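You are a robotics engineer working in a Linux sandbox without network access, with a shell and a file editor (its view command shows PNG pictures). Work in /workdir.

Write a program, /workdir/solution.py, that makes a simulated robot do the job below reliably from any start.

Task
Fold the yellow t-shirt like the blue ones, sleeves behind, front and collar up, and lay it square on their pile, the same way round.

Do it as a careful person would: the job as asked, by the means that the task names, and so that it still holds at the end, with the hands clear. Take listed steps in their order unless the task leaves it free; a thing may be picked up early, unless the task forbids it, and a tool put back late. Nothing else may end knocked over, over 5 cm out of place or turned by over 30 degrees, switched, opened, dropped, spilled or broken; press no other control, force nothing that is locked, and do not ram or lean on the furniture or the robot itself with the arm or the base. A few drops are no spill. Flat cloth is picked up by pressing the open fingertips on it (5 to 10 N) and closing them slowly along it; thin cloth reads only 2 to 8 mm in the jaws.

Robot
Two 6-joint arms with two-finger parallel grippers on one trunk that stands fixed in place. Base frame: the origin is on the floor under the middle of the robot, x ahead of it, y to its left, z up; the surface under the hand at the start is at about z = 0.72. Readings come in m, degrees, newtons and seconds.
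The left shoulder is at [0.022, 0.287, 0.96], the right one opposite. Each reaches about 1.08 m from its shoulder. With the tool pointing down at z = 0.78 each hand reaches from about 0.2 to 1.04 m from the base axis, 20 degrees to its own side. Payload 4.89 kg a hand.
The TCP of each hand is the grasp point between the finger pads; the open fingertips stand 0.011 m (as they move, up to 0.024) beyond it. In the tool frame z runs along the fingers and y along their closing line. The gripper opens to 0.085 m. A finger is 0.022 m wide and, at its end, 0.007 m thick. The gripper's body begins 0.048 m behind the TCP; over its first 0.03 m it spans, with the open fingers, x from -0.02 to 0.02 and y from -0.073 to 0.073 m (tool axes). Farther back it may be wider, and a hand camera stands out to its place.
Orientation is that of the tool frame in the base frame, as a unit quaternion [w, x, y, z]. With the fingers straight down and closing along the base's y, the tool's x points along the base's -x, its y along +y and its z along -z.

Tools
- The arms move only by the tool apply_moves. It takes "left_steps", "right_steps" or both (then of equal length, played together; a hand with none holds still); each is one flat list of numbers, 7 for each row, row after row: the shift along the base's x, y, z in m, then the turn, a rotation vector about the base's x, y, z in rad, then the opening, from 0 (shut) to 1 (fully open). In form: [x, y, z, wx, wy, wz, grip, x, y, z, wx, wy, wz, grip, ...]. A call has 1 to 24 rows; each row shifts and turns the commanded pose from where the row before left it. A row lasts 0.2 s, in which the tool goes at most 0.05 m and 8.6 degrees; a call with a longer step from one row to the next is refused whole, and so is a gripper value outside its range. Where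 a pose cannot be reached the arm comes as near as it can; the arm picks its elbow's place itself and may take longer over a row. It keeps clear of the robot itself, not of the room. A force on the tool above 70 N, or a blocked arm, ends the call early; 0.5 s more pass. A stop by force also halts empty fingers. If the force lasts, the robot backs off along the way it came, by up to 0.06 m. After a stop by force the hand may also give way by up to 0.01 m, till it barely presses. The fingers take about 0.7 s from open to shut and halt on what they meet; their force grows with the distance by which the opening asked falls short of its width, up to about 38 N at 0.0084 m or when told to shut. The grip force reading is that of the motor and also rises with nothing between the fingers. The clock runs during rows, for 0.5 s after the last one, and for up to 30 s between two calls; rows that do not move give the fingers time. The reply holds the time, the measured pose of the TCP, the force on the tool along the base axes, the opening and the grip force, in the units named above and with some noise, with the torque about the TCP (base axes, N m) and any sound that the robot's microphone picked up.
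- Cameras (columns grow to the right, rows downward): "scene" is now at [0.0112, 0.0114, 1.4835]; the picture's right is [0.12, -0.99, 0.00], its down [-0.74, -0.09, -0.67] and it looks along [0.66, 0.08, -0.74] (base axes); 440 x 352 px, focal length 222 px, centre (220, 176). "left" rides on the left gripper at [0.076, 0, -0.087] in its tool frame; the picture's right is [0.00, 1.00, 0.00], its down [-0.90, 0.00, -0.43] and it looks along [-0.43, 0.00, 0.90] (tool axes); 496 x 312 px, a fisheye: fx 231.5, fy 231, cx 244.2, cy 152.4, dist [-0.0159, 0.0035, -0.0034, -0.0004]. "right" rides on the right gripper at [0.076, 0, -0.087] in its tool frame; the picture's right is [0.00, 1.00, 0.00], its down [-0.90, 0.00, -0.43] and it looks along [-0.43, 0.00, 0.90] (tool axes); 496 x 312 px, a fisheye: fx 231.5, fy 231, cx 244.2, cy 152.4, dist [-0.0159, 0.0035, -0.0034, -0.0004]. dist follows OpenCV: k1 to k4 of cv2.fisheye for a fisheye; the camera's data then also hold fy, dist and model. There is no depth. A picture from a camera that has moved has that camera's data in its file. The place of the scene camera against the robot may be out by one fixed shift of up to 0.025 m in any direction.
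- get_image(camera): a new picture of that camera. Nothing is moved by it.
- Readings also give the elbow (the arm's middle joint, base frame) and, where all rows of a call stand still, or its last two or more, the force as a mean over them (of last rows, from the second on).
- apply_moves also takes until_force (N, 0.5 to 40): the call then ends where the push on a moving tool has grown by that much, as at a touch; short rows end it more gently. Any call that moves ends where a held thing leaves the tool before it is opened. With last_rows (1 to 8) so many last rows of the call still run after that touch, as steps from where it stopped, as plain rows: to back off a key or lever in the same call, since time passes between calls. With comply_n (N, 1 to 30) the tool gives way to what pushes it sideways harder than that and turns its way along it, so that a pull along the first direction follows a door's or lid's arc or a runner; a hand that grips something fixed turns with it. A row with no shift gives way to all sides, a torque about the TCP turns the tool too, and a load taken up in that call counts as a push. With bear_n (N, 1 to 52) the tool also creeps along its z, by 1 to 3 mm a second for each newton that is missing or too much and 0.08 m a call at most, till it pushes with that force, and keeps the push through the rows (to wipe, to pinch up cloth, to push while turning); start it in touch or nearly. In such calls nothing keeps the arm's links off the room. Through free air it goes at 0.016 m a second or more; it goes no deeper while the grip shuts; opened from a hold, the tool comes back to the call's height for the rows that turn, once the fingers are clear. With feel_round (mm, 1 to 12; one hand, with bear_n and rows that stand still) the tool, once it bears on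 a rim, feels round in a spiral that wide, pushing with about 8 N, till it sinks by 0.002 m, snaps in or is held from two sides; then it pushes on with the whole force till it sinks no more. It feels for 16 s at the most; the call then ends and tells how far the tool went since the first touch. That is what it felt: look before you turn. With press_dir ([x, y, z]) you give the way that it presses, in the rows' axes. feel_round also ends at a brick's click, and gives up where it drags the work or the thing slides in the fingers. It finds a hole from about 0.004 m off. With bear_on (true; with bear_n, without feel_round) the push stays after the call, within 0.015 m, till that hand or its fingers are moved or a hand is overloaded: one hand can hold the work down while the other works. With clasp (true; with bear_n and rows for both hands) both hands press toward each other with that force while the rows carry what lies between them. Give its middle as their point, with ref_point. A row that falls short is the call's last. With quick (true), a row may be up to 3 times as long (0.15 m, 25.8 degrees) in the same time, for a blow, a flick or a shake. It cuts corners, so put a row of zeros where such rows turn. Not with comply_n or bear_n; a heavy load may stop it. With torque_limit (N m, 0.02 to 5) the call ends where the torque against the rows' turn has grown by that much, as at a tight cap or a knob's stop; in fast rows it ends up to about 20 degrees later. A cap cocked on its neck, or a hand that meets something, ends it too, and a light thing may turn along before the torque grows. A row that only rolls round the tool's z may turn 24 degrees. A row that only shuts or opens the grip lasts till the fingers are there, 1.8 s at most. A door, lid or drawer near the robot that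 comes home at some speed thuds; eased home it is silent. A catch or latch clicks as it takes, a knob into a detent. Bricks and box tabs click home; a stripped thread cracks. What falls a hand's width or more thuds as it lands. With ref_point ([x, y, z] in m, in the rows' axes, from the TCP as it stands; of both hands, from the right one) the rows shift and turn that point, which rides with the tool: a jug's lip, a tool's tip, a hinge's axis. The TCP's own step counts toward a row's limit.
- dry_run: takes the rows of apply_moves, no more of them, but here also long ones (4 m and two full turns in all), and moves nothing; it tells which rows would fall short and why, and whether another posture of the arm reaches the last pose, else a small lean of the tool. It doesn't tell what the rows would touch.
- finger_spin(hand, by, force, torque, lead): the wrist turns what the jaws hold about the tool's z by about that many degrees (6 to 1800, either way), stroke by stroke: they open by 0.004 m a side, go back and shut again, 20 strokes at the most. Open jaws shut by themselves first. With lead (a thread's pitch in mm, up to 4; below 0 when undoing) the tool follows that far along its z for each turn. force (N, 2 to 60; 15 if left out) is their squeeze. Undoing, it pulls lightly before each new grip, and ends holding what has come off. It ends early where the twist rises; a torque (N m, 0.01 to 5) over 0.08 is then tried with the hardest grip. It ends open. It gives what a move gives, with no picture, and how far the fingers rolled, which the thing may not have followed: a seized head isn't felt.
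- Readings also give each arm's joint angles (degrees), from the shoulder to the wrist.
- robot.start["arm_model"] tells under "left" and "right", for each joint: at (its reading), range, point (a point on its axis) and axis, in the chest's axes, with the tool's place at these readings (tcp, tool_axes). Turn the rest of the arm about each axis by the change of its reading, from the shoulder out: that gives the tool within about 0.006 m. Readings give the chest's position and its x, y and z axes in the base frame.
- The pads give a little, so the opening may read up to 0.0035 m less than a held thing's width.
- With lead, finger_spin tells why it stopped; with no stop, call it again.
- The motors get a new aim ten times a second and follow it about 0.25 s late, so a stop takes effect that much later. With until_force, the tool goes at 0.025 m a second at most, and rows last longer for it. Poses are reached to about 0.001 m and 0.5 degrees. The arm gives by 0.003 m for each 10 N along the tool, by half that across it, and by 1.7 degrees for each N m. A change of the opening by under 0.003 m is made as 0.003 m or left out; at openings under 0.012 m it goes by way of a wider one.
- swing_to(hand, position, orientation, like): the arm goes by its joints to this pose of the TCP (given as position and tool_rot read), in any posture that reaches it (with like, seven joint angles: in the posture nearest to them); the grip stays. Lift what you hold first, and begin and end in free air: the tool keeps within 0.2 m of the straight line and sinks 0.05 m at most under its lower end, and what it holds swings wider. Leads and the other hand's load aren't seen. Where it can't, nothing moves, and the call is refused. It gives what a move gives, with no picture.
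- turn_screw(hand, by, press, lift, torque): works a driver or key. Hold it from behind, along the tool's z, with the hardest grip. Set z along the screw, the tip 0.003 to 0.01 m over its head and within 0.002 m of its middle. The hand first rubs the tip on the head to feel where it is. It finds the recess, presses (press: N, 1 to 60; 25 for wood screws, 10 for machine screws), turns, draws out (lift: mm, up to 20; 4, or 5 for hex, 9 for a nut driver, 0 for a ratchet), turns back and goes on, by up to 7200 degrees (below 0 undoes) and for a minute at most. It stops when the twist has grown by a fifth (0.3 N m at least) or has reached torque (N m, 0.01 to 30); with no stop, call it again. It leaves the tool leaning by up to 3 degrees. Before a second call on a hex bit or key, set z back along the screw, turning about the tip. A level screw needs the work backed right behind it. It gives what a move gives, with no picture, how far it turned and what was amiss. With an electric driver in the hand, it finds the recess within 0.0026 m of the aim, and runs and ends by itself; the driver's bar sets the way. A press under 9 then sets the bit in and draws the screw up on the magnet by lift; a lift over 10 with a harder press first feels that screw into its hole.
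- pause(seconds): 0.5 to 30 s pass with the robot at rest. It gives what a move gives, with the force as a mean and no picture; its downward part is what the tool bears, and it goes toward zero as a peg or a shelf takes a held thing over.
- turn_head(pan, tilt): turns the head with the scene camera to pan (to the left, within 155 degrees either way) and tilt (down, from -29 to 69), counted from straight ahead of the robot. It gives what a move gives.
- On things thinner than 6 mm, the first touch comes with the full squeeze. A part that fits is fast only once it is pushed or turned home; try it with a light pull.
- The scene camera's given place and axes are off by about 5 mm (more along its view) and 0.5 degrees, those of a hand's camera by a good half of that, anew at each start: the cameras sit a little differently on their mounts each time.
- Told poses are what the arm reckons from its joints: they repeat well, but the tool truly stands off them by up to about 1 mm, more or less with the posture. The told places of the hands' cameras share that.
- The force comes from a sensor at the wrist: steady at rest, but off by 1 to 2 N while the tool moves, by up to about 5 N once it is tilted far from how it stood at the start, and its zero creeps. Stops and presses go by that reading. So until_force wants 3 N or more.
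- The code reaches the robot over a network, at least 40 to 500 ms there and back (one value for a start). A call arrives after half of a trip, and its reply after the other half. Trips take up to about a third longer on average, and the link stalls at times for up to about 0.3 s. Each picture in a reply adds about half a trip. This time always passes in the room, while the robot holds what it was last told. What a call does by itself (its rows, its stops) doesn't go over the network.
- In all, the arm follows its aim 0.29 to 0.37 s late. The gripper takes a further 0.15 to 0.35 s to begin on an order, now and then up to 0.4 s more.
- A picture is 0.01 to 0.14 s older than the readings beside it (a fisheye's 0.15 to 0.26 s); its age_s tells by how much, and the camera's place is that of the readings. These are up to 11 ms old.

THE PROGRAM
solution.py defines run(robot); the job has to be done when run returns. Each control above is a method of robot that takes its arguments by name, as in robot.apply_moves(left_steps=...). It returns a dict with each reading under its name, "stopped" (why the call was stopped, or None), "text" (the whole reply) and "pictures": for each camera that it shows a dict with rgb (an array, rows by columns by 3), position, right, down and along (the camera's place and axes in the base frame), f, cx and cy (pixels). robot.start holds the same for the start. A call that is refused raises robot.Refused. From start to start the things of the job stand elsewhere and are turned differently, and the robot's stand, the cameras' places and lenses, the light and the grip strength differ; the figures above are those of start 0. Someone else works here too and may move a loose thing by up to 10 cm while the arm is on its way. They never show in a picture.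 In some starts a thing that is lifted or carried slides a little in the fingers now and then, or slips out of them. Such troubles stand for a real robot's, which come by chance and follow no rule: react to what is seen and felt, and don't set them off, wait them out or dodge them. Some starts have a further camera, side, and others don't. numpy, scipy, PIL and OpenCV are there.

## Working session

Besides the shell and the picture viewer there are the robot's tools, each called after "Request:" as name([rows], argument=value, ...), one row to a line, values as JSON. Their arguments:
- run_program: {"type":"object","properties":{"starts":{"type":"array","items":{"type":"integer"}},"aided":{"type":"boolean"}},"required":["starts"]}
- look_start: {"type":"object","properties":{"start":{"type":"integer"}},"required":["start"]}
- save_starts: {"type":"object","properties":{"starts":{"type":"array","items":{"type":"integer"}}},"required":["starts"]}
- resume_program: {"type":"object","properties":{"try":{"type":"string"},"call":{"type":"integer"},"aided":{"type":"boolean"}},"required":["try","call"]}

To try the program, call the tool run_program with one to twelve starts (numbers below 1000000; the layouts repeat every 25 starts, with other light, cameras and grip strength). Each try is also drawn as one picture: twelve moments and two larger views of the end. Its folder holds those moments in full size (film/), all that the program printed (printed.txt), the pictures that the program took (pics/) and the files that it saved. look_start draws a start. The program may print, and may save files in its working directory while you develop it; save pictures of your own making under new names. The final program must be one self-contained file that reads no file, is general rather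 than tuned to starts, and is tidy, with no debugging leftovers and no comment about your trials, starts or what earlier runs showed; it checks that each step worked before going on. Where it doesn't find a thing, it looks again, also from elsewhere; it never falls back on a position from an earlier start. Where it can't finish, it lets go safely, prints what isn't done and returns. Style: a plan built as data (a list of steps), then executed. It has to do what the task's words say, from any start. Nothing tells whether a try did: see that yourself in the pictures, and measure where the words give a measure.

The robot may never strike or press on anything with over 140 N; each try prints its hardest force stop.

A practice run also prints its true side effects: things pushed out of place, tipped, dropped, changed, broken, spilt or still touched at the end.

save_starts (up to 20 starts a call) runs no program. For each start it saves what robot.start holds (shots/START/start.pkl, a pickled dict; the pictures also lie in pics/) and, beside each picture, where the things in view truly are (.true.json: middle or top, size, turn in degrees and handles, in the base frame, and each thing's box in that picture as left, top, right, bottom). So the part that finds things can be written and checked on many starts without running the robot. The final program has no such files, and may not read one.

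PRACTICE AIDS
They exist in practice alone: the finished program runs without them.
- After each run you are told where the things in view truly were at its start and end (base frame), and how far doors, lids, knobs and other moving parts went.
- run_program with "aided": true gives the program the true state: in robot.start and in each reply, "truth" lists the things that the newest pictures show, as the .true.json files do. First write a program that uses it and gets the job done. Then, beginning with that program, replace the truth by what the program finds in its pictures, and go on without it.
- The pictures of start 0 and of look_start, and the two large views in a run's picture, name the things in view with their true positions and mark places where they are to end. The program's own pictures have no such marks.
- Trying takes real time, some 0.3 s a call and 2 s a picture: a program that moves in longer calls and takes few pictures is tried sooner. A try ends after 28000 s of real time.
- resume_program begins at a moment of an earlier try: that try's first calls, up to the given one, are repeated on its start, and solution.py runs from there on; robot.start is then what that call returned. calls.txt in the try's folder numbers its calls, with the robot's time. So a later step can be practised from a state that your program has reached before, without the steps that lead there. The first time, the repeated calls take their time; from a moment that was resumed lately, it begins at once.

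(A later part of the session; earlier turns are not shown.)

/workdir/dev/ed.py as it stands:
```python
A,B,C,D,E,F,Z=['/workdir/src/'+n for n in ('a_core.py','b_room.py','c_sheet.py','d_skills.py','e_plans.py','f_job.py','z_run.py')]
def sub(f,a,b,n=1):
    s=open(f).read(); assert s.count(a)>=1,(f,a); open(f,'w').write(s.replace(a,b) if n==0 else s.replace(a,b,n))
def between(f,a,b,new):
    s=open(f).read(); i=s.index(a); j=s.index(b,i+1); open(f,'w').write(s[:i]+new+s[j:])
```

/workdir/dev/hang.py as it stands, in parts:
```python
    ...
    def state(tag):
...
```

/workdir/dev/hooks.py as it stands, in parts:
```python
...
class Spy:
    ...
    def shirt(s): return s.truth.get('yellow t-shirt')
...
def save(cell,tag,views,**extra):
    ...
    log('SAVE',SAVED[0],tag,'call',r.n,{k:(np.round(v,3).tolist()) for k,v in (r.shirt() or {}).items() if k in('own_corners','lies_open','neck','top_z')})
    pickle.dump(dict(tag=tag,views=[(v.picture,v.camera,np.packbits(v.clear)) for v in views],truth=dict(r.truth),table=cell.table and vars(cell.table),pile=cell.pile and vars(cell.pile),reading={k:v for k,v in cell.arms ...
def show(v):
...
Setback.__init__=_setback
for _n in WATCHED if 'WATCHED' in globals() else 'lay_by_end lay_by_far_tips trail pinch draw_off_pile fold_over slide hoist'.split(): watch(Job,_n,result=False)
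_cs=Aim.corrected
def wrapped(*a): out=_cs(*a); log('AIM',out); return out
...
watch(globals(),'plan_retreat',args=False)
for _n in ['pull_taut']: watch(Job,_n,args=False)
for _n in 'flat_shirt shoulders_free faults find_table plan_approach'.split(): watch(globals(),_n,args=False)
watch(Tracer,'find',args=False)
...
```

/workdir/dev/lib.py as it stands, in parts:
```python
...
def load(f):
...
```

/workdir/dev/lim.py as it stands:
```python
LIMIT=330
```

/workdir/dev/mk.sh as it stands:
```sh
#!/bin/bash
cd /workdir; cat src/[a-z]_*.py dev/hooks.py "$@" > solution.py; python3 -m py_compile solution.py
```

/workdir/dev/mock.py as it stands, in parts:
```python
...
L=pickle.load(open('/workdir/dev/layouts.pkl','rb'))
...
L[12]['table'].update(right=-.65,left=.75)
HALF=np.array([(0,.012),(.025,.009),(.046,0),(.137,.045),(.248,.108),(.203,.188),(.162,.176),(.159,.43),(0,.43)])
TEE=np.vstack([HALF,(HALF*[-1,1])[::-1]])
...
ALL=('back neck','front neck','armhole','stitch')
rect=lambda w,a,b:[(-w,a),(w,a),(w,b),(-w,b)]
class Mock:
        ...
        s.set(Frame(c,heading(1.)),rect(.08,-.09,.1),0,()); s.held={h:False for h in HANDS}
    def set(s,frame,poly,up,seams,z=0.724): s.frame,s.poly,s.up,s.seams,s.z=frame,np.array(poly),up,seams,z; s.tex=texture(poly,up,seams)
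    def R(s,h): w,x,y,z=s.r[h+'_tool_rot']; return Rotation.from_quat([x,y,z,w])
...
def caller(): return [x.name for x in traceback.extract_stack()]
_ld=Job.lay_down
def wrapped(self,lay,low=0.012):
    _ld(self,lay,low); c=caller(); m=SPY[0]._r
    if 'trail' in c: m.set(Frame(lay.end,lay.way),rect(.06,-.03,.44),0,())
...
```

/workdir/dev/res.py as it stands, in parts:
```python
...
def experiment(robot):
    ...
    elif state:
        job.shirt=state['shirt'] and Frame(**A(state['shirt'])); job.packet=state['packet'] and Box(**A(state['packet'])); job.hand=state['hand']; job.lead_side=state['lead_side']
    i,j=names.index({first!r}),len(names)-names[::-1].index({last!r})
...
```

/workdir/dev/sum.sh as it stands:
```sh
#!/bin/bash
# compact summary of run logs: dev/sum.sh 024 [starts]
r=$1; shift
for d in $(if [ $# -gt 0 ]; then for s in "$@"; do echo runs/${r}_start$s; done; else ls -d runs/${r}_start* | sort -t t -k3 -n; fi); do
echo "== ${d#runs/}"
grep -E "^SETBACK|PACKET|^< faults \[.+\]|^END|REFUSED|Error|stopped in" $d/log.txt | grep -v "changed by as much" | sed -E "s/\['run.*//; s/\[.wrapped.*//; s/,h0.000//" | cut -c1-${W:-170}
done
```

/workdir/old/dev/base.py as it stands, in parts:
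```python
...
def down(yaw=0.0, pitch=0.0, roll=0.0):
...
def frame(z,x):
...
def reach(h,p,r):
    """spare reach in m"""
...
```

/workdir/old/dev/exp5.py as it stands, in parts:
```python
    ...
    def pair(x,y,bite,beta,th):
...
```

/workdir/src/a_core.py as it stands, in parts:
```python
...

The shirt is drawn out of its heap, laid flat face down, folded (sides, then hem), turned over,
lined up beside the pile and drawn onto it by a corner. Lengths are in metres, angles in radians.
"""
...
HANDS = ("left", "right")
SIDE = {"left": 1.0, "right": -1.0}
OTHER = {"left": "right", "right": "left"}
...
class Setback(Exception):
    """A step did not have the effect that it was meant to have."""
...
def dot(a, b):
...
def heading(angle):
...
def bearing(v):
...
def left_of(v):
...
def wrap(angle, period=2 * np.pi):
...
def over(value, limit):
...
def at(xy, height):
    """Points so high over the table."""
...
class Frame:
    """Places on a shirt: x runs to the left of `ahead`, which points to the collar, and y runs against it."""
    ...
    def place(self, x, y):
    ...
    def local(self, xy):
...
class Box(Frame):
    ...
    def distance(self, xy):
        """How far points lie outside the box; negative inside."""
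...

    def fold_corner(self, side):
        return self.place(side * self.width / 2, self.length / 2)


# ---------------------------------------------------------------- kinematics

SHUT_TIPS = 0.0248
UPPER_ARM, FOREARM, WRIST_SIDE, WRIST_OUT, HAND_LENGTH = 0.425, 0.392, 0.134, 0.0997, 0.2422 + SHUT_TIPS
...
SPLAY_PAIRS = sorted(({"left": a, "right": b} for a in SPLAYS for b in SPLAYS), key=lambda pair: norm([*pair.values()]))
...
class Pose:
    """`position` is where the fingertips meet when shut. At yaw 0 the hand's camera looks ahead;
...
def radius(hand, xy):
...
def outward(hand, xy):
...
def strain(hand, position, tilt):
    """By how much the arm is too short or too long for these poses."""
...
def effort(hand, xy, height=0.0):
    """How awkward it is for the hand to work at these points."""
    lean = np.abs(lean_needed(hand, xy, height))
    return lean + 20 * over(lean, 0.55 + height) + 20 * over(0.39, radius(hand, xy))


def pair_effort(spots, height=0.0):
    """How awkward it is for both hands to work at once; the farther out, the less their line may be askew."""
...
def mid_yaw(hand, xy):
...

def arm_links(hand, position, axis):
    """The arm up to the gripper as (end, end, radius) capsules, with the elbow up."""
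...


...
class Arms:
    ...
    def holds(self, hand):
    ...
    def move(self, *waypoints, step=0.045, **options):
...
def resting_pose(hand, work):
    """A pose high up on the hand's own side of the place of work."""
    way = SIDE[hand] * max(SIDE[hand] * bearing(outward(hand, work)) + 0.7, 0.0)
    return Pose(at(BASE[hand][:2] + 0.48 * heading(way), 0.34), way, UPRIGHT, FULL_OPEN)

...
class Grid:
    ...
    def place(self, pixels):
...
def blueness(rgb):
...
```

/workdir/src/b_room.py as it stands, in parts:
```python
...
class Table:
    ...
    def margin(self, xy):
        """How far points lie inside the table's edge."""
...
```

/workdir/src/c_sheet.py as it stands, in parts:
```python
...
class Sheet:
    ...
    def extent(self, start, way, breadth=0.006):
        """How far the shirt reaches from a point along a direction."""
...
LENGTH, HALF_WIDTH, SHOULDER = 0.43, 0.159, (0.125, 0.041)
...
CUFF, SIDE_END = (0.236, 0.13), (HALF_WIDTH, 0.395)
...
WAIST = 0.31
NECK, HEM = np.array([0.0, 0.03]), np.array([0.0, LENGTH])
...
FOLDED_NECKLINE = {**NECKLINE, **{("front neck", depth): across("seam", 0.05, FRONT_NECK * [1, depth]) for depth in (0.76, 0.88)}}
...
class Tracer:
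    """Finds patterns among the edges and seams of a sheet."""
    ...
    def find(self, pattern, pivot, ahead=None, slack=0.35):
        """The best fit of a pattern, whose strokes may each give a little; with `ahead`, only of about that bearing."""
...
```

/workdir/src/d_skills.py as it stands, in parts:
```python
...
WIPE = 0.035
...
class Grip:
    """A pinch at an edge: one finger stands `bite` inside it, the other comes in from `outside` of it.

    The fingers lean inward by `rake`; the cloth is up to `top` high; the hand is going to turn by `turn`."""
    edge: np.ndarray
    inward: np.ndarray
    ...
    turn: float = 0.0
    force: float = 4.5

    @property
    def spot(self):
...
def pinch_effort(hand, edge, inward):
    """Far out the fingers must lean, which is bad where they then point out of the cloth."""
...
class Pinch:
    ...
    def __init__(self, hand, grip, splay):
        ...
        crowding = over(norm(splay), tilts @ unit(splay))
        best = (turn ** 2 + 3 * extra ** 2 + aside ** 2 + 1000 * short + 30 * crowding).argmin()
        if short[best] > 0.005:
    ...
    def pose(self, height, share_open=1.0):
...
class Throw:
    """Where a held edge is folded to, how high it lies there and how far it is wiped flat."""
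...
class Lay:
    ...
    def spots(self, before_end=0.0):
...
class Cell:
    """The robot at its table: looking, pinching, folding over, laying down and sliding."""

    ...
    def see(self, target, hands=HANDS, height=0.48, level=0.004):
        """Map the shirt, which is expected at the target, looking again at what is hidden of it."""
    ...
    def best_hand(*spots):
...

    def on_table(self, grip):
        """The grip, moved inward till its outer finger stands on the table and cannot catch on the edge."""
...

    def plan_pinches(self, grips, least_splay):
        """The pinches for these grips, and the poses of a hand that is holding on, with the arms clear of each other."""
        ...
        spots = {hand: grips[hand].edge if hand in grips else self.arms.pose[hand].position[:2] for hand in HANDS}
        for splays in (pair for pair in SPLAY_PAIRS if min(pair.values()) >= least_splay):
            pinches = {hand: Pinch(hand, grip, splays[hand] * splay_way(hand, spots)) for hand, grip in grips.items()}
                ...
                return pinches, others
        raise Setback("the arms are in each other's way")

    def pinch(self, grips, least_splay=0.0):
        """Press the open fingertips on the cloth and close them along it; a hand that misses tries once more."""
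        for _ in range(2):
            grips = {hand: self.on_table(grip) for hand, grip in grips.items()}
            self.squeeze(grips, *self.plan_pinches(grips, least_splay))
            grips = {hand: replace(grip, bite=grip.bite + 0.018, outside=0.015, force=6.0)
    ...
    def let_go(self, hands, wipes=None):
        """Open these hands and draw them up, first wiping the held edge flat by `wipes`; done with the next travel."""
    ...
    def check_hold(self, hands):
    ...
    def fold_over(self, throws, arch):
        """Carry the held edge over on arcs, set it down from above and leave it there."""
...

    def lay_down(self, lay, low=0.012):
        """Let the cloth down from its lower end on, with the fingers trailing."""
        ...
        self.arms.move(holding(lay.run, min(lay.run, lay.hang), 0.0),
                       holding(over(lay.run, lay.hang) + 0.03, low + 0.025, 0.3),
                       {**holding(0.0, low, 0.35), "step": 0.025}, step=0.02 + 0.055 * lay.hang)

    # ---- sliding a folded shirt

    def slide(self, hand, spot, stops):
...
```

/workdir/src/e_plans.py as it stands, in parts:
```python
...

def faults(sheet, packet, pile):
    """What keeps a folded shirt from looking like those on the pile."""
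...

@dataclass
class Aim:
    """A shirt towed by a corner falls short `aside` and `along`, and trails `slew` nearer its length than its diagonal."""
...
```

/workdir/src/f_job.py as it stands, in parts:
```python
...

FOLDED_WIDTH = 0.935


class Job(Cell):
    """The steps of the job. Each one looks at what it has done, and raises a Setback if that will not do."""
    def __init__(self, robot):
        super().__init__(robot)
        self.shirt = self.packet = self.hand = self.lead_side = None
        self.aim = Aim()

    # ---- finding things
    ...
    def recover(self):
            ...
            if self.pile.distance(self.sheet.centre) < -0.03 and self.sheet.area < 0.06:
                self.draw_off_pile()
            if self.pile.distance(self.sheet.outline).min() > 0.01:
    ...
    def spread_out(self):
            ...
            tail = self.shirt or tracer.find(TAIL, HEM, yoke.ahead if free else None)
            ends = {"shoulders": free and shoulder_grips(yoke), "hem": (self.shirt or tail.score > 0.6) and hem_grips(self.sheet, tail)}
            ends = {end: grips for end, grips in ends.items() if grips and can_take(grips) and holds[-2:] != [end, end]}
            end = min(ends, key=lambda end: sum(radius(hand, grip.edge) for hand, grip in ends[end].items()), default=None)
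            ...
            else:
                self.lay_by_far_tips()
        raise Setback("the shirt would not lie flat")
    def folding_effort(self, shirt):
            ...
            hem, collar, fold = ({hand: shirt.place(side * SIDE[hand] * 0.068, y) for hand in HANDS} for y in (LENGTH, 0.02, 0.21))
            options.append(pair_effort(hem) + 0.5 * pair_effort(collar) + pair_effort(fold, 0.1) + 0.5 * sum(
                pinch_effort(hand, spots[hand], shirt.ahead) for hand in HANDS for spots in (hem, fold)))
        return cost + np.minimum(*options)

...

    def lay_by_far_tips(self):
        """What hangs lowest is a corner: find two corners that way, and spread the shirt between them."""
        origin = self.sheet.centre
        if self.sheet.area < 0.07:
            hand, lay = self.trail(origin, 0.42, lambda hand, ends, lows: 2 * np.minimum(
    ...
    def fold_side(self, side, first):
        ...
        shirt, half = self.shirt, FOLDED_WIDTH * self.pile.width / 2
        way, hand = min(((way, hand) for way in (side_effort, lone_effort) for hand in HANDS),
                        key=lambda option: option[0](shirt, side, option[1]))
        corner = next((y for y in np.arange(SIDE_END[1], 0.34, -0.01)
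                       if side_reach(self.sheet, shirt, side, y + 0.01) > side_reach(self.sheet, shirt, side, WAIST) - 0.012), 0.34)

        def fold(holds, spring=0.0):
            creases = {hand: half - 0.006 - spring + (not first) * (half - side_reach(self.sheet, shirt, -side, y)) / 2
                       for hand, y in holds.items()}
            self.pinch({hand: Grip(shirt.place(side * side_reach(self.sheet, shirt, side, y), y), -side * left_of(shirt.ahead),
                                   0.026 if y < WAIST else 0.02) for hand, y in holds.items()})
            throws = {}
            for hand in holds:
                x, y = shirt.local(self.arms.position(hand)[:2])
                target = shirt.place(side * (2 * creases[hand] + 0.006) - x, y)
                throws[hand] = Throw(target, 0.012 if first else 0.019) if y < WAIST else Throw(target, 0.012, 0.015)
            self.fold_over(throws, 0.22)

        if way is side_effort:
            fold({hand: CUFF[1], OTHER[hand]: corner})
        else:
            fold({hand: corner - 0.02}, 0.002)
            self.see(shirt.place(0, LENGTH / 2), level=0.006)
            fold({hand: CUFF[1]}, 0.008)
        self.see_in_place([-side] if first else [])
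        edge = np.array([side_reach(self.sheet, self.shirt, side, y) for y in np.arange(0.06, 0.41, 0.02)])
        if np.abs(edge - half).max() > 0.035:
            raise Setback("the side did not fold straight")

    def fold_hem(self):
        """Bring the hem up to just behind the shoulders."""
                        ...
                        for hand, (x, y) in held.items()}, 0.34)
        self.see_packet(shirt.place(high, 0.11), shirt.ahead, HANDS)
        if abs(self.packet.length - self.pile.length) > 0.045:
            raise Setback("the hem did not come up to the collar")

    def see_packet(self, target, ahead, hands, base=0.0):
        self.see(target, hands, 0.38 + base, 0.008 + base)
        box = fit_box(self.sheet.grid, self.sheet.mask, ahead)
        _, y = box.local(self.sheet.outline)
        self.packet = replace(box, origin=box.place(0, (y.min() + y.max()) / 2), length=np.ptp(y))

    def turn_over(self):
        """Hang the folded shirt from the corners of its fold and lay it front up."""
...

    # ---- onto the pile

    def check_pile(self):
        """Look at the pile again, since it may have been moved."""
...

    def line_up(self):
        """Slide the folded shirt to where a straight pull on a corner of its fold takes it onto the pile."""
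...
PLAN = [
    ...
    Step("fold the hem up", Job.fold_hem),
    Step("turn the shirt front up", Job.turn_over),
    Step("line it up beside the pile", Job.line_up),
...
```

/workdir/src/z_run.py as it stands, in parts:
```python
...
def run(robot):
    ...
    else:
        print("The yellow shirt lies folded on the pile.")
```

```bash
cd /workdir && cp -r src bak/src_028 && cat > /tmp/e1.py <<'E'
exec(open('/workdir/dev/ed.py').read())
# core
sub(A,'''The shirt is drawn out of its heap, laid flat face down, folded (sides, then hem), turned over,
lined up beside the pile and drawn onto it by a corner. Lengths are in metres, angles in radians.''','''The shirt is drawn out of its heap, laid flat face down, folded (sides, then hem), hung from
the middle of its fold and laid front up on the pile. Lengths are in metres, angles in radians.''')
between(A,'''
    def fold_corner(self, side):''','''

# ---------------------------------------------------------------- kinematics''','')
sub(A,'''def arm_links(hand, position, axis):''','''def leaning(hand, position, way, liked):
    """The tilt along a direction that is as near to the liked amount as the arm's reach allows."""
    leans = np.linspace(-0.9, 0.9, 91)
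    return leans[(np.abs(leans - liked) + 1000 * strain(hand, position, leans[:, None] * way)).argmin()] * way


def arm_links(hand, position, axis):''')
# skills
sub(D,'''    The fingers lean inward by `rake`; the cloth is up to `top` high; the hand is going to turn by `turn`."""''','''    The fingers lean inward by `rake`; the cloth is up to `top` high; the hand is going to turn by `turn`.
    `stiffness` says how much it matters that the fingers stand square to the edge."""''')
sub(D,'''    force: float = 4.5
''','''    force: float = 4.5
    stiffness: float = 1.0
''')
sub(D,'''(turn ** 2 + 3 * extra ** 2 + aside ** 2 + 1000 * short + 30 * crowding)''','''(grip.stiffness * (turn ** 2 + aside ** 2) + 3 * extra ** 2 + 1000 * short + 30 * crowding)''')
sub(D,'''looking, pinching, folding over, laying down and sliding.''','''looking, pinching, folding over and laying down.''')
between(D,'''    def on_table(self, grip):''','''    def plan_pinches''','''    def unhindered(self, grip):
        """The grip, moved inward till its fingers can catch neither on the table's edge nor on the pile's."""
        edges = grip.edge + np.arange(0, 0.08, 0.002)[:, None] * grip.inward
        outer, inner = edges - grip.outside * grip.inward, edges + grip.bite * grip.inward
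        beside = np.minimum(self.pile.distance(outer), self.pile.distance(inner)) - 0.03
        margins = np.minimum(self.table.margin(outer), np.maximum(beside, -self.pile.distance(inner)))
        return replace(grip, edge=edges[np.minimum(margins, 0.006).argmax()])

''')
sub(D,'''        raise Setback("the arms are in each other's way")
''','''        raise Setback("the arms are in each other's way")

    def can_pinch(self, grips):
        with suppress(Setback):
            return bool(self.plan_pinches(grips))
        return False
''')
sub(D,'def plan_pinches(self, grips, least_splay):','def plan_pinches(self, grips):')
sub(D,'for splays in (pair for pair in SPLAY_PAIRS if min(pair.values()) >= least_splay):','for splays in SPLAY_PAIRS:')
sub(D,'def pinch(self, grips, least_splay=0.0):','def pinch(self, grips):')
sub(D,'self.plan_pinches(grips, least_splay)','self.plan_pinches(grips)')
sub(D,'self.on_table(grip)','self.unhindered(grip)')
sub(D,'''    def lay_down(self, lay, low=0.012):''','''    def lay_down(self, lay):''')
sub(D,'low + 0.025, 0.3)','0.037, 0.3)'); sub(D,'holding(0.0, low, 0.35)','holding(0.0, 0.012, 0.35)')
s=open(D).read(); s=s[:s.index('\n    # ---- sliding a folded shirt')]; open(D,'w').write(s)
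# plans
s=open(E).read(); s=s[:s.index('def faults(sheet, packet, pile):')]+'''def shape_faults(sheet, packet, pile, slack=0.0):
    """What keeps the outline of a folded shirt from being like that of those on the pile."""
    tests = {"its size is off": max(abs(packet.width - pile.width), abs(packet.length - pile.length)) > 0.023 + slack,
             "something sticks out": packet.distance(sheet.outline).max() > 0.015 + slack,
             "it is not square": sheet.area < (0.885 - 4 * slack) * packet.width * packet.length}
    return [fault for fault, found in tests.items() if found]


def front_faults(sheet, packet):
    """What is amiss with the top of a folded shirt that should lie front up."""
    collar = Tracer(sheet).find(FOLDED_NECKLINE, NECK, packet.ahead, slack=0.15)
    x, y = packet.local(collar.place(*NECK))
    top = packet.place(*np.meshgrid(np.linspace(-0.07, 0.07, 30), np.linspace(-0.02, 0.09, 24)))
    tests = {"its top is creased": sheet.creases(top) > 0.05,
             "its collar does not show in the middle": not face_up(collar) or abs(x) > 0.02 or y > -0.06}
    return [fault for fault, found in tests.items() if found]


def misfit(sheet, packet, pile):
    """How far the farthest edge or corner of a folded shirt is from that of the pile."""
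    half, signs = np.array([pile.width, pile.length]) / 2, np.array([(-1, -1), (-1, 1), (1, 1), (1, -1)])
    outline = np.transpose(pile.local(sheet.outline))
    corners = np.transpose(pile.local(packet.place(*(signs * [packet.width, packet.length] / 2).T)))
    return np.abs([outline.max(0) - half, outline.min(0) + half, *(corners - signs * half)]).max()


def blue_showing(sheet, packet):
    """Whether much of the pile shows beside a folded shirt on it."""
    outside = packet.distance(sheet.grid.xy)
    return ((blueness(sheet.rgb) > 0.2) & (outside > 0.03) & (outside < 0.1)).sum() * sheet.grid.cell ** 2 > 0.001
'''; open(E,'w').write(s)
# job
sub(F,'''        self.shirt = self.packet = self.hand = self.lead_side = None
        self.aim = Aim()
''','''        self.shirt = self.packet = None
        self.front_up, self.aim = False, np.zeros(2)
''')
sub(F,'self.draw_off_pile()','self.take_off_pile()')
between(F,'''        way, hand = min(((way, hand) for way in (side_effort''','''        self.see_in_place([-side] if first else [])''','''        corner = next((y for y in np.arange(SIDE_END[1], 0.34, -0.01)
                       if side_reach(self.sheet, shirt, side, y + 0.01) > side_reach(self.sheet, shirt, side, WAIST) - 0.012), 0.34)

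        def grips(holds):
            return {hand: Grip(shirt.place(side * side_reach(self.sheet, shirt, side, y), y), -side * left_of(shirt.ahead),
                               0.026 if y < WAIST else 0.02) for hand, y in holds.items()}

        def fold(holds, spring=0.0):
            creases = {hand: half - 0.006 - spring + (not first) * (half - side_reach(self.sheet, shirt, -side, y)) / 2
                       for hand, y in holds.items()}
            self.pinch(grips(holds))
            throws = {}
            for hand in holds:
                x, y = shirt.local(self.arms.position(hand)[:2])
                target = shirt.place(side * (2 * creases[hand] + 0.006) - x, y)
                throws[hand] = Throw(target, 0.012 if first else 0.019) if y < WAIST else Throw(target, 0.012, 0.015)
            self.fold_over(throws, 0.22)

        cuff_hand, lone_hand = (min(HANDS, key=lambda hand: way(shirt, side, hand)) for way in (side_effort, lone_effort))
        both = {cuff_hand: CUFF[1], OTHER[cuff_hand]: corner}
        if side_effort(shirt, side, cuff_hand) < lone_effort(shirt, side, lone_hand) and self.can_pinch(grips(both)):
            fold(both)
        else:
            fold({lone_hand: corner - 0.02}, 0.002)
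            self.see(shirt.place(0, LENGTH / 2), level=0.006)
            fold({lone_hand: CUFF[1]}, 0.008)
''')
between(F,'''        self.see_packet(shirt.place(high, 0.11), shirt.ahead, HANDS)''','''    def see_packet''','''        self.see_packet(shirt.place(high, 0.11), shirt.ahead, HANDS)
        self.front_up = False
        self.reject(shape_faults(self.sheet, self.packet, self.pile, slack=0.008))

    @staticmethod
    def reject(faults):
        if faults:
            raise Setback("the shirt is not folded neatly: " + ", ".join(faults))

''')
between(F,'''    def turn_over(self):''','''    def check_pile''','''    # ---- onto the pile

''')
between(F,'''    def line_up(self):''','''@dataclass
class Step''','''    def fold_grip(self):
        packet = self.packet
        edge = packet.origin - self.sheet.extent(packet.origin, -packet.ahead) * packet.ahead
        return Grip(edge, packet.ahead, FOLD_BITE, rake=0.1, top=0.035, stiffness=100.0)

    def carry(self, hand, goal, base):
        """Hang the folded shirt from the middle of its fold and lay it front up in a frame, on a surface so high."""
        packet, arms, grip = self.packet, self.arms, self.fold_grip()
        swing = mid_yaw(hand, goal.origin) - mid_yaw(hand, grip.edge)
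        roll = wrap(bearing(goal.ahead) - bearing(packet.ahead) + np.pi * (not self.front_up) - swing)
        self.pinch({hand: replace(grip, turn=roll)})
        held = arms.pose[hand]
        x, y = packet.local(held.position[:2])
        hang = packet.length / 2 + y
        top = hang + self.pile.height + 0.045

        def above(frame, y, height, trail, yaw):
            position = at(frame.place(x * (1 if self.front_up or frame is packet else -1), y), height)
            return Pose(position, yaw, leaning(hand, position, frame.ahead, trail), 0.0)

        lifted = above(packet, y - 0.09, top, 0.0, held.yaw)
        y, yaw = y + FOLD_BUNCH, held.yaw + swing + roll
        arms.move({hand: vars(above(packet, y - 0.08, 0.85 * top, 0.0, held.yaw))}, {hand: vars(lifted)},
                  *arms.swing({hand: lifted}, {hand: above(goal, y - 1.12 * hang, top, 0.0, yaw)}), {hand: {}})
        self.check_hold([hand])
        arms.move({hand: vars(above(goal, y - hang, base + hang, 0.0, yaw))},
                  {hand: vars(above(goal, y - 0.04, base + 0.05, 0.3, yaw))},
                  {hand: vars(above(goal, y, base + 0.022, 0.35, yaw)), "step": 0.025}, step=0.031)
        self.let_go([hand], {hand: -WIPE * goal.ahead})
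        self.front_up = True
        self.see_packet(goal.origin, goal.ahead, [hand], base)

    def set_beside_pile(self, hand):
        """Lay the folded shirt on the table, where the hand nearest to the pile has its fold in easy reach."""
        taker = self.best_hand(self.pile.origin)
        lay = self.plan_lay({hand: 0.0}, 0.2, 0.11, lambda ends, ways: (
            fold_effort(taker, ends, -ways) + 2 * over(0.7, -dot(ways, outward(hand, ends)))
            + 10 * over(0.25, self.pile.distance(ends - 0.08 * ways))), self.packet.origin)
        self.carry(hand, Frame(lay.end - 0.08 * lay.way, -lay.way), 0.003)

    def take_off_pile(self):
        hand = self.best_hand(self.pile.origin)
        self.see_packet(self.sheet.centre, self.pile.ahead, [hand], self.pile.height)
        self.set_beside_pile(hand)

    def lay_on_pile(self):
        """Carry the folded shirt onto the pile, by way of the other hand if its fold is out of reach."""
        self.check_pile()
        hand, grip = self.best_hand(self.pile.origin), self.fold_grip()
        if fold_effort(hand, grip.edge, grip.inward) > max(1.0, fold_effort(OTHER[hand], grip.edge, grip.inward)):
            self.set_beside_pile(OTHER[hand])
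        self.carry(hand, Frame(self.pile.place(*self.aim), self.pile.ahead), self.pile.height + 0.005)

    def check_neat(self):
        self.reject(shape_faults(self.sheet, self.packet, self.pile) + front_faults(self.sheet, self.packet))

    def check_square(self):
        """Compare the shirt's edges and corners with the pile's; a miss corrects the aim for the next try."""
        if blue_showing(self.sheet, self.packet):
            raise Setback("the pile shows beside the shirt")
        if misfit(self.sheet, self.packet, self.pile) > 0.022:
            self.aim -= 0.6 * np.clip(self.pile.local(self.packet.origin), -0.02, 0.02)
            raise Setback("the shirt does not lie square on the pile")


''')
between(F,'''    Step("turn the shirt front up"''',''']
''','''    Step("lay it front up on the pile", Job.lay_on_pile),
    Step("see that it is neat", Job.check_neat),
    Step("see that it lies square", Job.check_square, again_from="lay it front up on the pile"),
''')
sub(F,'FOLDED_WIDTH = 0.935\n','FOLDED_WIDTH = 0.935\n# How far inside its fold the folded shirt is pinched, and how much of that stays bunched when it is laid down.\nFOLD_BITE, FOLD_BUNCH = 0.035, 0.011\n')
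sub(E,'''def shape_faults(''','''def fold_effort(hand, edge, inward):
    """How awkward it is to pinch a fold with the fingers square to it."""
    short = [strain(hand, at(edge, 0.01), lean * inward) + 0.01 * lean for lean in (0.1, 0.25, 0.4)]
    return effort(hand, edge) + 200 * np.min(short, 0)


def shape_faults(''')
sub(F,'''            options.append(pair_effort(hem) + 0.5 * pair_effort(collar) + pair_effort(fold, 0.1) + 0.5 * sum(
                pinch_effort(hand, spots[hand], shirt.ahead) for hand in HANDS for spots in (hem, fold)))
        return cost + np.minimum(*options)''','''            options.append(pair_effort(hem) + 0.5 * pair_effort(collar) + 0.5 * pair_effort(fold, 0.1)
                           + 0.5 * sum(pinch_effort(hand, hem[hand], shirt.ahead) for hand in HANDS))
        lifting = fold_effort(self.best_hand(self.pile.origin), shirt.place(0, self.pile.length + 0.02), shirt.ahead)
        return cost + np.minimum(*options) + np.minimum(lifting, 1.0)''')
# spreading
sub(F,'''"hem": (self.shirt or tail.score > 0.6) and hem_grips(self.sheet, tail)}''','''
                    "hem": (self.shirt or tail.score > (0.5 if self.sheet.area > 0.085 else 0.6)) and hem_grips(self.sheet, tail)}''')
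sub(F,'''shoulder_grips(yoke), 
''','''shoulder_grips(yoke),
''')
sub(F,'self.lay_by_far_tips()','self.lay_by_far_tips(holds[2:].count(None) - 1)')
sub(F,'''    def lay_by_far_tips(self):
        """What hangs lowest is a corner: find two corners that way, and spread the shirt between them."""
        origin = self.sheet.centre
''','''    def lay_by_far_tips(self, repeats):
        """What hangs lowest is a corner: find two corners that way, and spread the shirt between them.

        Each repeat begins at another side of the shirt."""
        origin = self.sheet.centre + 0.2 * (repeats > 0) * heading(bearing(self.table.inward) + 2.4 * (repeats - 1))
''')
E
python /tmp/e1.py && python - <<'E'
exec(open('/workdir/dev/ed.py').read())
H='/workdir/dev/hooks.py'
sub(H,",hand=cell.hand,lead_side=cell.lead_side and int(cell.lead_side))",",front_up=cell.front_up)")
sub(H,"draw_off_pile fold_over slide hoist","take_off_pile fold_over carry hoist")
between(H,"_cs=Aim.corrected","for _n in ['pull_taut']","")
sub(H,"faults find_table plan_approach","shape_faults front_faults misfit blue_showing find_table")
sub('/workdir/dev/res.py',"job.hand=state['hand']; job.lead_side=state['lead_side']","job.front_up=state.get('front_up',True)")
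sub('/workdir/dev/sum.sh','^< faults','^< .*_faults')
E
sed -n '70,200p' dev/mock.py; python -m pyflakes <(cat src/*.py) 2>&1 | head
```

```text
    elif 'lay_by_end' in c: m.set(Frame(lay.end+.07*lay.way,lay.way) if lay.hang<.38 else Frame(lay.end-.4*lay.way,-lay.way),np.clip(TEE,[-.2,-1],1),int(not m.up),ALL)
    else:
        a=heading(bearing(lay.way)+RNG.choice([0.5,-.5,2.6,3.7])); m.set(Frame(lay.end-.14*lay.way+.16*a,a),np.clip(TEE,-1,[1,.3]),RNG.integers(2),ALL)
Job.lay_down=wrapped
_fo=Job.fold_over
def wrapped(self,targets,*a,**k):
    m=SPY[0]._r; x=m.frame.local(self.arms.pose[list(targets)[0]].position[:2])[0]; _fo(self,targets,*a,**k)
    if 'fold_hem' in caller(): m.set(m.frame,rect(.09,0,.21),0,(),.73)
    else:
        p=m.poly.copy(); sg=np.sign(x); p[:,0]=sg*np.minimum(p[:,0]*sg,.088); m.set(m.frame,p,0,ALL)
Job.fold_over=wrapped
_sl=Job.slide
def wrapped(self,hand,spot,stops):
    _sl(self,hand,spot,stops); m=SPY[0]._r; x,y=m.frame.local(spot); end,turn=stops[-1]; f=Frame(end,heading(bearing(m.frame.ahead)+turn)); m.frame=Frame(f.place(-x,-y),f.ahead)
Job.slide=wrapped
_tow=Job.tow
def wrapped(self,hand,side,goal,heights):
    _tow(self,hand,side,goal,heights); m=SPY[0]._r; on='draw_onto_pile' in caller(); m.n=getattr(m,'n',0)+1
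    a=heading(bearing(goal.ahead)+0.2*(m.n==1)); m.frame=Frame(goal.origin+.108*a,a); m.z=.772 if on else .73
Job.tow=wrapped
os.makedirs('/tmp/mock',exist_ok=True)
for n in map(int,sys.argv[1:]):
    os.makedirs(f'/tmp/mock/{n}',exist_ok=True); os.chdir(f'/tmp/mock/{n}'); os.system('rm -f *'); SAVED[0]=0; RNG=np.random.default_rng(n)
    m=Mock(n); builtins.print('== start',n); t=time.process_time(); run(m); builtins.print('cpu',round(time.process_time()-t))
python3.13: No module named pyflakes
```

```bash
cd /workdir && python - <<'E'
exec(open('/workdir/dev/ed.py').read())
sub(F,'''        x, y = packet.local(held.position[:2])
        hang''','''        y = packet.local(held.position[:2])[1]
        hang''')
sub(F,"frame.place(x * (1 if self.front_up or frame is packet else -1), y)","frame.place(0, y)")
M='/workdir/dev/mock.py'
between(M,"_sl=Job.slide","os.makedirs('/tmp/mock'","""_sp=Job.see_packet
def wrapped(self,target,ahead,hands,base=0.0):
    m=SPY[0]._r
    if 'carry' in caller():
        m.n=getattr(m,'n',0)+(base>0.02); a=heading(bearing(ahead)+0.25*(m.n==1 and base>0.02)); m.set(Frame(target+.112*a,a),rect(.093,0,.226),1,ALL[:2],.73+base)
    _sp(self,target,ahead,hands,base)
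Job.see_packet=wrapped
""")
sub(M,"def set(s,","def set(s,")
sub(M,"HALF=np.array","for n,(c,a) in pickle.load(open('/workdir/dev/piles.pkl','rb')).items(): L[n].update(pile=c,ahead=a)\nHALF=np.array")
sub(M,"def wrapped(self,lay,low=0.012):\n    _ld(self,lay,low)","def wrapped(self,lay):\n    _ld(self,lay)")
E
echo "LIMIT=900" > dev/lim.py; dev/mk.sh dev/lim.py; nproc; (for g in "0 1 2 3 4 5 6" "7 8 9 10 11 12" "13 14 15 16 17 18" "19 20 21 22 23 24"; do timeout 500 python dev/mock.py $g > "/tmp/mock_${g// /_}.txt" 2>&1 & done; wait); cat /tmp/mock_*_*_*_*_*.txt | cut -c1-150 | tr '\n' '|' | sed 's/==/\n/g; s/The yellow shirt lies folded on the pile./OK/g; s/Could not see that it lies square: the shirt does not lie square on the pile./SQ/g' | cut -c1-600
```

```text
2
Traceback (most recent call last):|  File "/workdir/dev/mock.py", line 8, in <module>|    for n,(c,a) in pickle.load(open('/workdir/dev/piles.pkl','rb')).items(): L[n].update(pile=c,ahead=a)|                                                                             ~^^^|KeyError: 16|Traceback (most recent call last):|  File "/workdir/dev/mock.py", line 8, in <module>|    for n,(c,a) in pickle.load(open('/workdir/dev/piles.pkl','rb')).items(): L[n].update(pile=c,ahead=a)|                                                                             ~^^^|KeyError: 16|Traceback (most recent call 
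```

```bash
cd /workdir && python - <<'E'
exec(open('/workdir/dev/ed.py').read())
M='/workdir/dev/mock.py'
sub(M,"for n,(c,a) in pickle","L[16]=dict(table=pickle.load(open('/workdir/runs/028_start16/v01_lay_by_far_tips.pkl','rb'))['table'])\nfor n,(c,a) in pickle")
E
rm -f /tmp/mock_*.txt; cat > dev/allmock.sh <<'E'
#!/bin/bash
cd /workdir; rm -f /tmp/mk_*.txt; i=0
for g in "$@"; do i=$((i+1)); OMP_NUM_THREADS=1 timeout 560 python dev/mock.py $g > /tmp/mk_$i.txt 2>&1 & done; wait
cat /tmp/mk_*.txt | cut -c1-150 | tr '\n' '|' | sed 's/==/\n/g; s/The yellow shirt lies folded on the pile./OK/g; s/Could not see that it lies square: the shirt does not lie square on the pile./SQ/g' | cut -c1-500
E
chmod +x dev/allmock.sh; time dev/allmock.sh "0 1 3 7 9 10 11" "12 13 16 20 21 8"
```

```text
 start 0|SQ|OK|t 215 calls 97|cpu 12|
 start 1|SQ|OK|t 215 calls 97|cpu 12|
 start 3|SQ|OK|t 229 calls 105|cpu 17|
 start 7|SQ|OK|t 224 calls 102|cpu 14|
 start 9|SQ|  REACH 209.29999999999805 right [ 0.395 -0.573  0.766] 0.06024952268104661|  REACH 209.49999999999804 right [ 0.389 -0.568  0.762] 0.059211177175368584|  REACH 210.299999999998 right [ 0.384 -0.554  0.786] 0.08195753403936085|  REACH 210.49999999999798 right [ 0.389 -0.555  0.797] 0.07955740427916569|OK|t 236 calls 105|cpu 15|
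 start 10|Could not find the shirt and the pile: the pile of blue shirts is not to be seen.|Could not find the shirt and the pile: the pile of blue shirts is not to be seen.|Could not find the shirt and the pile: the pile of blue shirts is not to be seen.|Could not find the shirt and the pile: the pile of blue shirts is not to be seen.|Could not find the shirt and the pile: the pile of blue shirts is not to be seen.|Could not find the shirt and the pile: the pile of blue shirts is not to be seen
 start 11|SQ|OK|t 234 calls 106|cpu 12|
 start 12|  GAP 87.5 -0.004 ['wrapped', 'lay_by_end', 'wrapped', 'hoist']|  GAP 87.7 -0.021 ['wrapped', 'lay_by_end', 'wrapped', 'hoist']|  GAP 88.6 -0.022 ['wrapped', 'lay_by_end', 'wrapped', 'lay_down']|  NEAR 108.20000000000053 left [0.336 0.598 1.119]|  NEAR 108.40000000000053 left [0.301 0.606 1.119]|  NEAR 109.30000000000054 left [0.301 0.606 1.099]|  NEAR 109.50000000000054 left [0.301 0.606 1.079]|  NEAR 109.70000000000054 left [0.328 0.603 1.052]|  GAP 129.5 -0.02 ['wrapped', 'lay_by_en
 start 13|SQ|OK|t 212 calls 97|cpu 15|
 start 16|  GAP 24.1 0.002 ['wrapped', 'trail', 'wrapped', 'lay_down']|  GAP 24.3 -0.018 ['wrapped', 'trail', 'wrapped', 'lay_down']|  GAP 24.5 -0.04 ['wrapped', 'trail', 'wrapped', 'lay_down']|  GAP 25.4 -0.04 ['see', 'look', 'travel', 'travel']|  GAP 25.6 -0.04 ['see', 'look', 'travel', 'travel']|  GAP 25.8 -0.039 ['see', 'look', 'travel', 'travel']|  GAP 26.0 -0.042 ['see', 'look', 'travel', 'travel']|  GAP 26.2 -0.04 ['see', 'look', 'travel', 'travel']|  NEAR 179.39999999999887 right [ 0.114
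 start 20|SQ|OK|t 245 calls 112|cpu 13|
 start 21|SQ|OK|t 220 calls 98|cpu 11|
 start 8|SQ|OK|t 233 calls 106|cpu 12|
real	2m3.587s
user	3m27.970s
sys	0m4.190s
```

```bash
cd /workdir && grep -E "GAP|NEAR|REACH|Could|OK|yellow" /tmp/mk_2.txt | awk '{print $1,$2,$3,$4,$5,$6,$7,$8,$9,$10,$11,$12}' | awk 'NR%3==1' | head -30 | cut -c1-120; grep -E "^> .*(hoist|carry)|trail/|SETB" /tmp/mock/16/log.txt | cut -c1-230 | head -12; grep -E "^> .*(hoist|carry|fold_side)|SETB|flat_shirt F" /tmp/mock/12/log.txt | cut -c1-200 | head -14
```

```text
GAP 87.5 -0.004 ['wrapped', 'lay_by_end', 'wrapped', 'hoist']     
NEAR 108.20000000000053 left [0.336 0.598 1.119]      
NEAR 109.50000000000054 left [0.301 0.606 1.079]      
GAP 130.4 -0.02 ['wrapped', 'lay_by_end', 'wrapped', 'lay_down']     
NEAR 150.8999999999999 left [0.301 0.606 1.099]      
GAP 171.1 -0.02 ['wrapped', 'lay_by_end', 'wrapped', 'hoist']     
NEAR 191.59999999999852 left [0.301 0.606 1.119]      
NEAR 192.89999999999847 left [0.328 0.603 1.052]      
NEAR 232.99999999999713 left [0.336 0.598 1.119]      
NEAR 234.29999999999708 left [0.301 0.606 1.079]      
GAP 255.2 -0.02 ['wrapped', 'lay_by_end', 'wrapped', 'lay_down']     
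NEAR 276.6999999999957 left [0.301 0.606 1.119]      
NEAR 277.9999999999957 left [0.328 0.603 1.052]      
NEAR 318.09999999999434 left [0.336 0.598 1.119]      
NEAR 319.3999999999943 left [0.301 0.606 1.079]      
GAP 340.3 -0.02 ['wrapped', 'lay_by_end', 'wrapped', 'lay_down']     
NEAR 360.7999999999929 left [0.301 0.606 1.099]      
GAP 381.0 -0.02 ['wrapped', 'lay_by_end', 'wrapped', 'hoist']     
NEAR 401.49999999999153 left [0.301 0.606 1.119]      
NEAR 402.7999999999915 left [0.328 0.603 1.052]      
NEAR 442.89999999999014 left [0.336 0.598 1.119]      
NEAR 444.1999999999901 left [0.301 0.606 1.079]      
GAP 465.1 -0.02 ['wrapped', 'lay_by_end', 'wrapped', 'lay_down']     
NEAR 486.5999999999887 left [0.301 0.606 1.119]      
NEAR 487.89999999998867 left [0.328 0.603 1.052]      
NEAR 527.9999999999897 left [0.336 0.598 1.119]      
NEAR 529.2999999999898 left [0.301 0.606 1.079]      
GAP 550.2 -0.02 ['wrapped', 'lay_by_end', 'wrapped', 'lay_down']     
NEAR 570.6999999999954 left [0.301 0.606 1.099]      
GAP 590.9 -0.02 ['wrapped', 'lay_by_end', 'wrapped', 'hoist']     
  8 11.4 trail/pinch/squeeze/travel/travel l[ 0.41  -0.407  0.784] F[0. 0. 0.] o47.0 r[ 0.447 -0.704  1.085] F[0. 0. 0.] o85.0 
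  9 14.5 lay_by_far_tips/trail/pinch/squeeze l[ 0.41  -0.407  0.739] F[0. 0. 0.] o47.0 touch
  10 16.2 lay_by_far_tips/trail/pinch/squeeze l[ 0.415 -0.43   0.738] F[0. 0. 0.] o3.0 
> [10 16s] hoist Lay(end=[ 0.387 -0.413] way=[-0.866 -0.5  ] run=0.470 hang=0.420 offsets={left:0.000} splay=0.000 cost=0.302) 
  11 21.1 lay_by_far_tips/trail/hoist l[ 0.784 -0.168  1.2  ] F[0. 0. 0.] o3.0 r[ 0.394 -0.765  1.085] F[0. 0. 0.] o85.0 
  12 25.4 lay_by_far_tips/trail/lay_down l[ 0.38  -0.416  0.755] F[0. 0. 0.] o3.0 
  16 32.4 trail/pinch/squeeze/travel/travel l[0.54  0.423 1.085] F[0. 0. 0.] o85.0 r[ 0.733 -0.153  0.763] F[0. 0. 0.] o47.0 
  17 34.7 lay_by_far_tips/trail/pinch/squeeze r[ 0.733 -0.153  0.738] F[0. 0. 0.] o47.0 touch
  18 36.4 lay_by_far_tips/trail/pinch/squeeze r[ 0.726 -0.175  0.738] F[0. 0. 0.] o3.0 
> [18 36s] hoist Lay(end=[ 0.662 -0.638] way=[-0. -1.] run=0.526 hang=0.470 offsets={right:0.000} splay=0.000 cost=0.171) 
  19 40.3 lay_by_far_tips/trail/hoist l[0.54  0.42  1.085] F[0. 0. 0.] o85.0 r[ 0.663 -0.111  1.255] F[0. 0. 0.] o3.0 
  20 44.8 lay_by_far_tips/trail/lay_down r[ 0.662 -0.646  0.755] F[0. 0. 0.] o3.0 
> [10 15s] hoist Lay(end=[0.537 0.263] way=[ 0.309 -0.951] run=0.470 hang=0.420 offsets={left:0.000} splay=0.000 cost=0.017) 
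> [18 35s] hoist Lay(end=[0.562 0.788] way=[0.208 0.978] run=0.526 hang=0.470 offsets={left:0.000} splay=0.000 cost=0.502) 
> [25 55s] hoist Lay(end=[0.662 0.463] way=[1. 0.] run=0.347 hang=0.310 offsets={left:0.203 right:-0.203} splay=0.12 cost=3.226) 
> [35 85s] hoist Lay(end=[0.738 0.338] way=[ 0.914 -0.407] run=0.400 hang=0.400 offsets={left:0.142 right:-0.142} splay=0.36 cost=13.042) 
< flat_shirt F([0.372 0.501],155.8)
> [44 105s] hoist Lay(end=[0.688 0.438] way=[ 0.995 -0.105] run=0.402 hang=0.359 offsets={left:0.127 right:-0.127} splay=0. cost=12.931) 
< flat_shirt F([0.758 0.431],-5.7)
> [53 126s] hoist Lay(end=[0.738 0.338] way=[ 0.914 -0.407] run=0.400 hang=0.400 offsets={left:0.135 right:-0.135} splay=0.36 cost=13.066) 
< flat_shirt F([0.372 0.501],155.8)
> [62 147s] hoist Lay(end=[0.688 0.438] way=[ 0.995 -0.105] run=0.402 hang=0.359 offsets={left:0.127 right:-0.127} splay=0. cost=12.931) 
< flat_shirt F([0.758 0.431],-5.7)
> [71 168s] hoist Lay(end=[0.738 0.338] way=[ 0.914 -0.407] run=0.400 hang=0.400 offsets={left:0.135 right:-0.135} splay=0.36 cost=13.066) 
< flat_shirt F([0.372 0.501],155.8)
> [80 188s] hoist Lay(end=[0.688 0.438] way=[ 0.995 -0.105] run=0.402 hang=0.359 offsets={left:0.127 right:-0.127} splay=0. cost=12.931) 
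```

```bash
cd /workdir && python - <<'E'
exec(open('/workdir/dev/ed.py').read())
sub(A,"20 * over(0.39, radius(hand, xy))","20 * over(0.39, radius(hand, xy)) + 25 * over(0.39, radius(OTHER[hand], xy))")
sub(A,"way = SIDE[hand] * max(SIDE[hand] * bearing(outward(hand, work)) + 0.7, 0.0)","way = SIDE[hand] * np.clip(SIDE[hand] * bearing(outward(hand, work)) + max(0.7, 0.42 / radius(hand, work)), 0.0, 1.9)")
sub(F,"+ 10 * over(0.25, self.pile.distance(ends - 0.08 * ways)))","+ 10 * over(0.25, self.pile.distance(ends - 0.08 * ways)) + 10 * over(0.5, radius(hand, ends)))")
E
cat > dev/var.py <<'E'
LIMIT=270
_cs=PLAN[-1].action
def again(job):
    _cs(job)
    if not hasattr(job,'twice') and SPY[0].t<LIMIT-45:
        job.twice=1; raise Setback('forced retry')
PLAN[-1].action=again
E
dev/mk.sh dev/lim.py; dev/allmock.sh "9 7" "16 2"; dev/mk.sh dev/var.py
```

```text
 start 9|SQ|OK|t 234 calls 104|cpu 13|
 start 7|SQ|OK|t 227 calls 104|cpu 13|
 start 16|  NEAR 186.19999999999862 right [ 0.114 -0.735  0.793]|  NEAR 186.3999999999986 right [ 0.113 -0.73   0.828]|  NEAR 186.5999999999986 right [ 0.112 -0.725  0.864]|  NEAR 186.7999999999986 right [ 0.117 -0.746  0.891]|SQ|  NEAR 235.89999999999685 right [ 0.112 -0.727  0.793]|  NEAR 236.09999999999684 right [ 0.111 -0.722  0.828]|  NEAR 236.29999999999683 right [ 0.11  -0.717  0.864]|  NEAR 236.49999999999682 right [ 0.116 -0.74   0.891]|OK|t 239 calls 105|cpu 13|
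 start 2|SQ|OK|t 234 calls 105|cpu 15|
```

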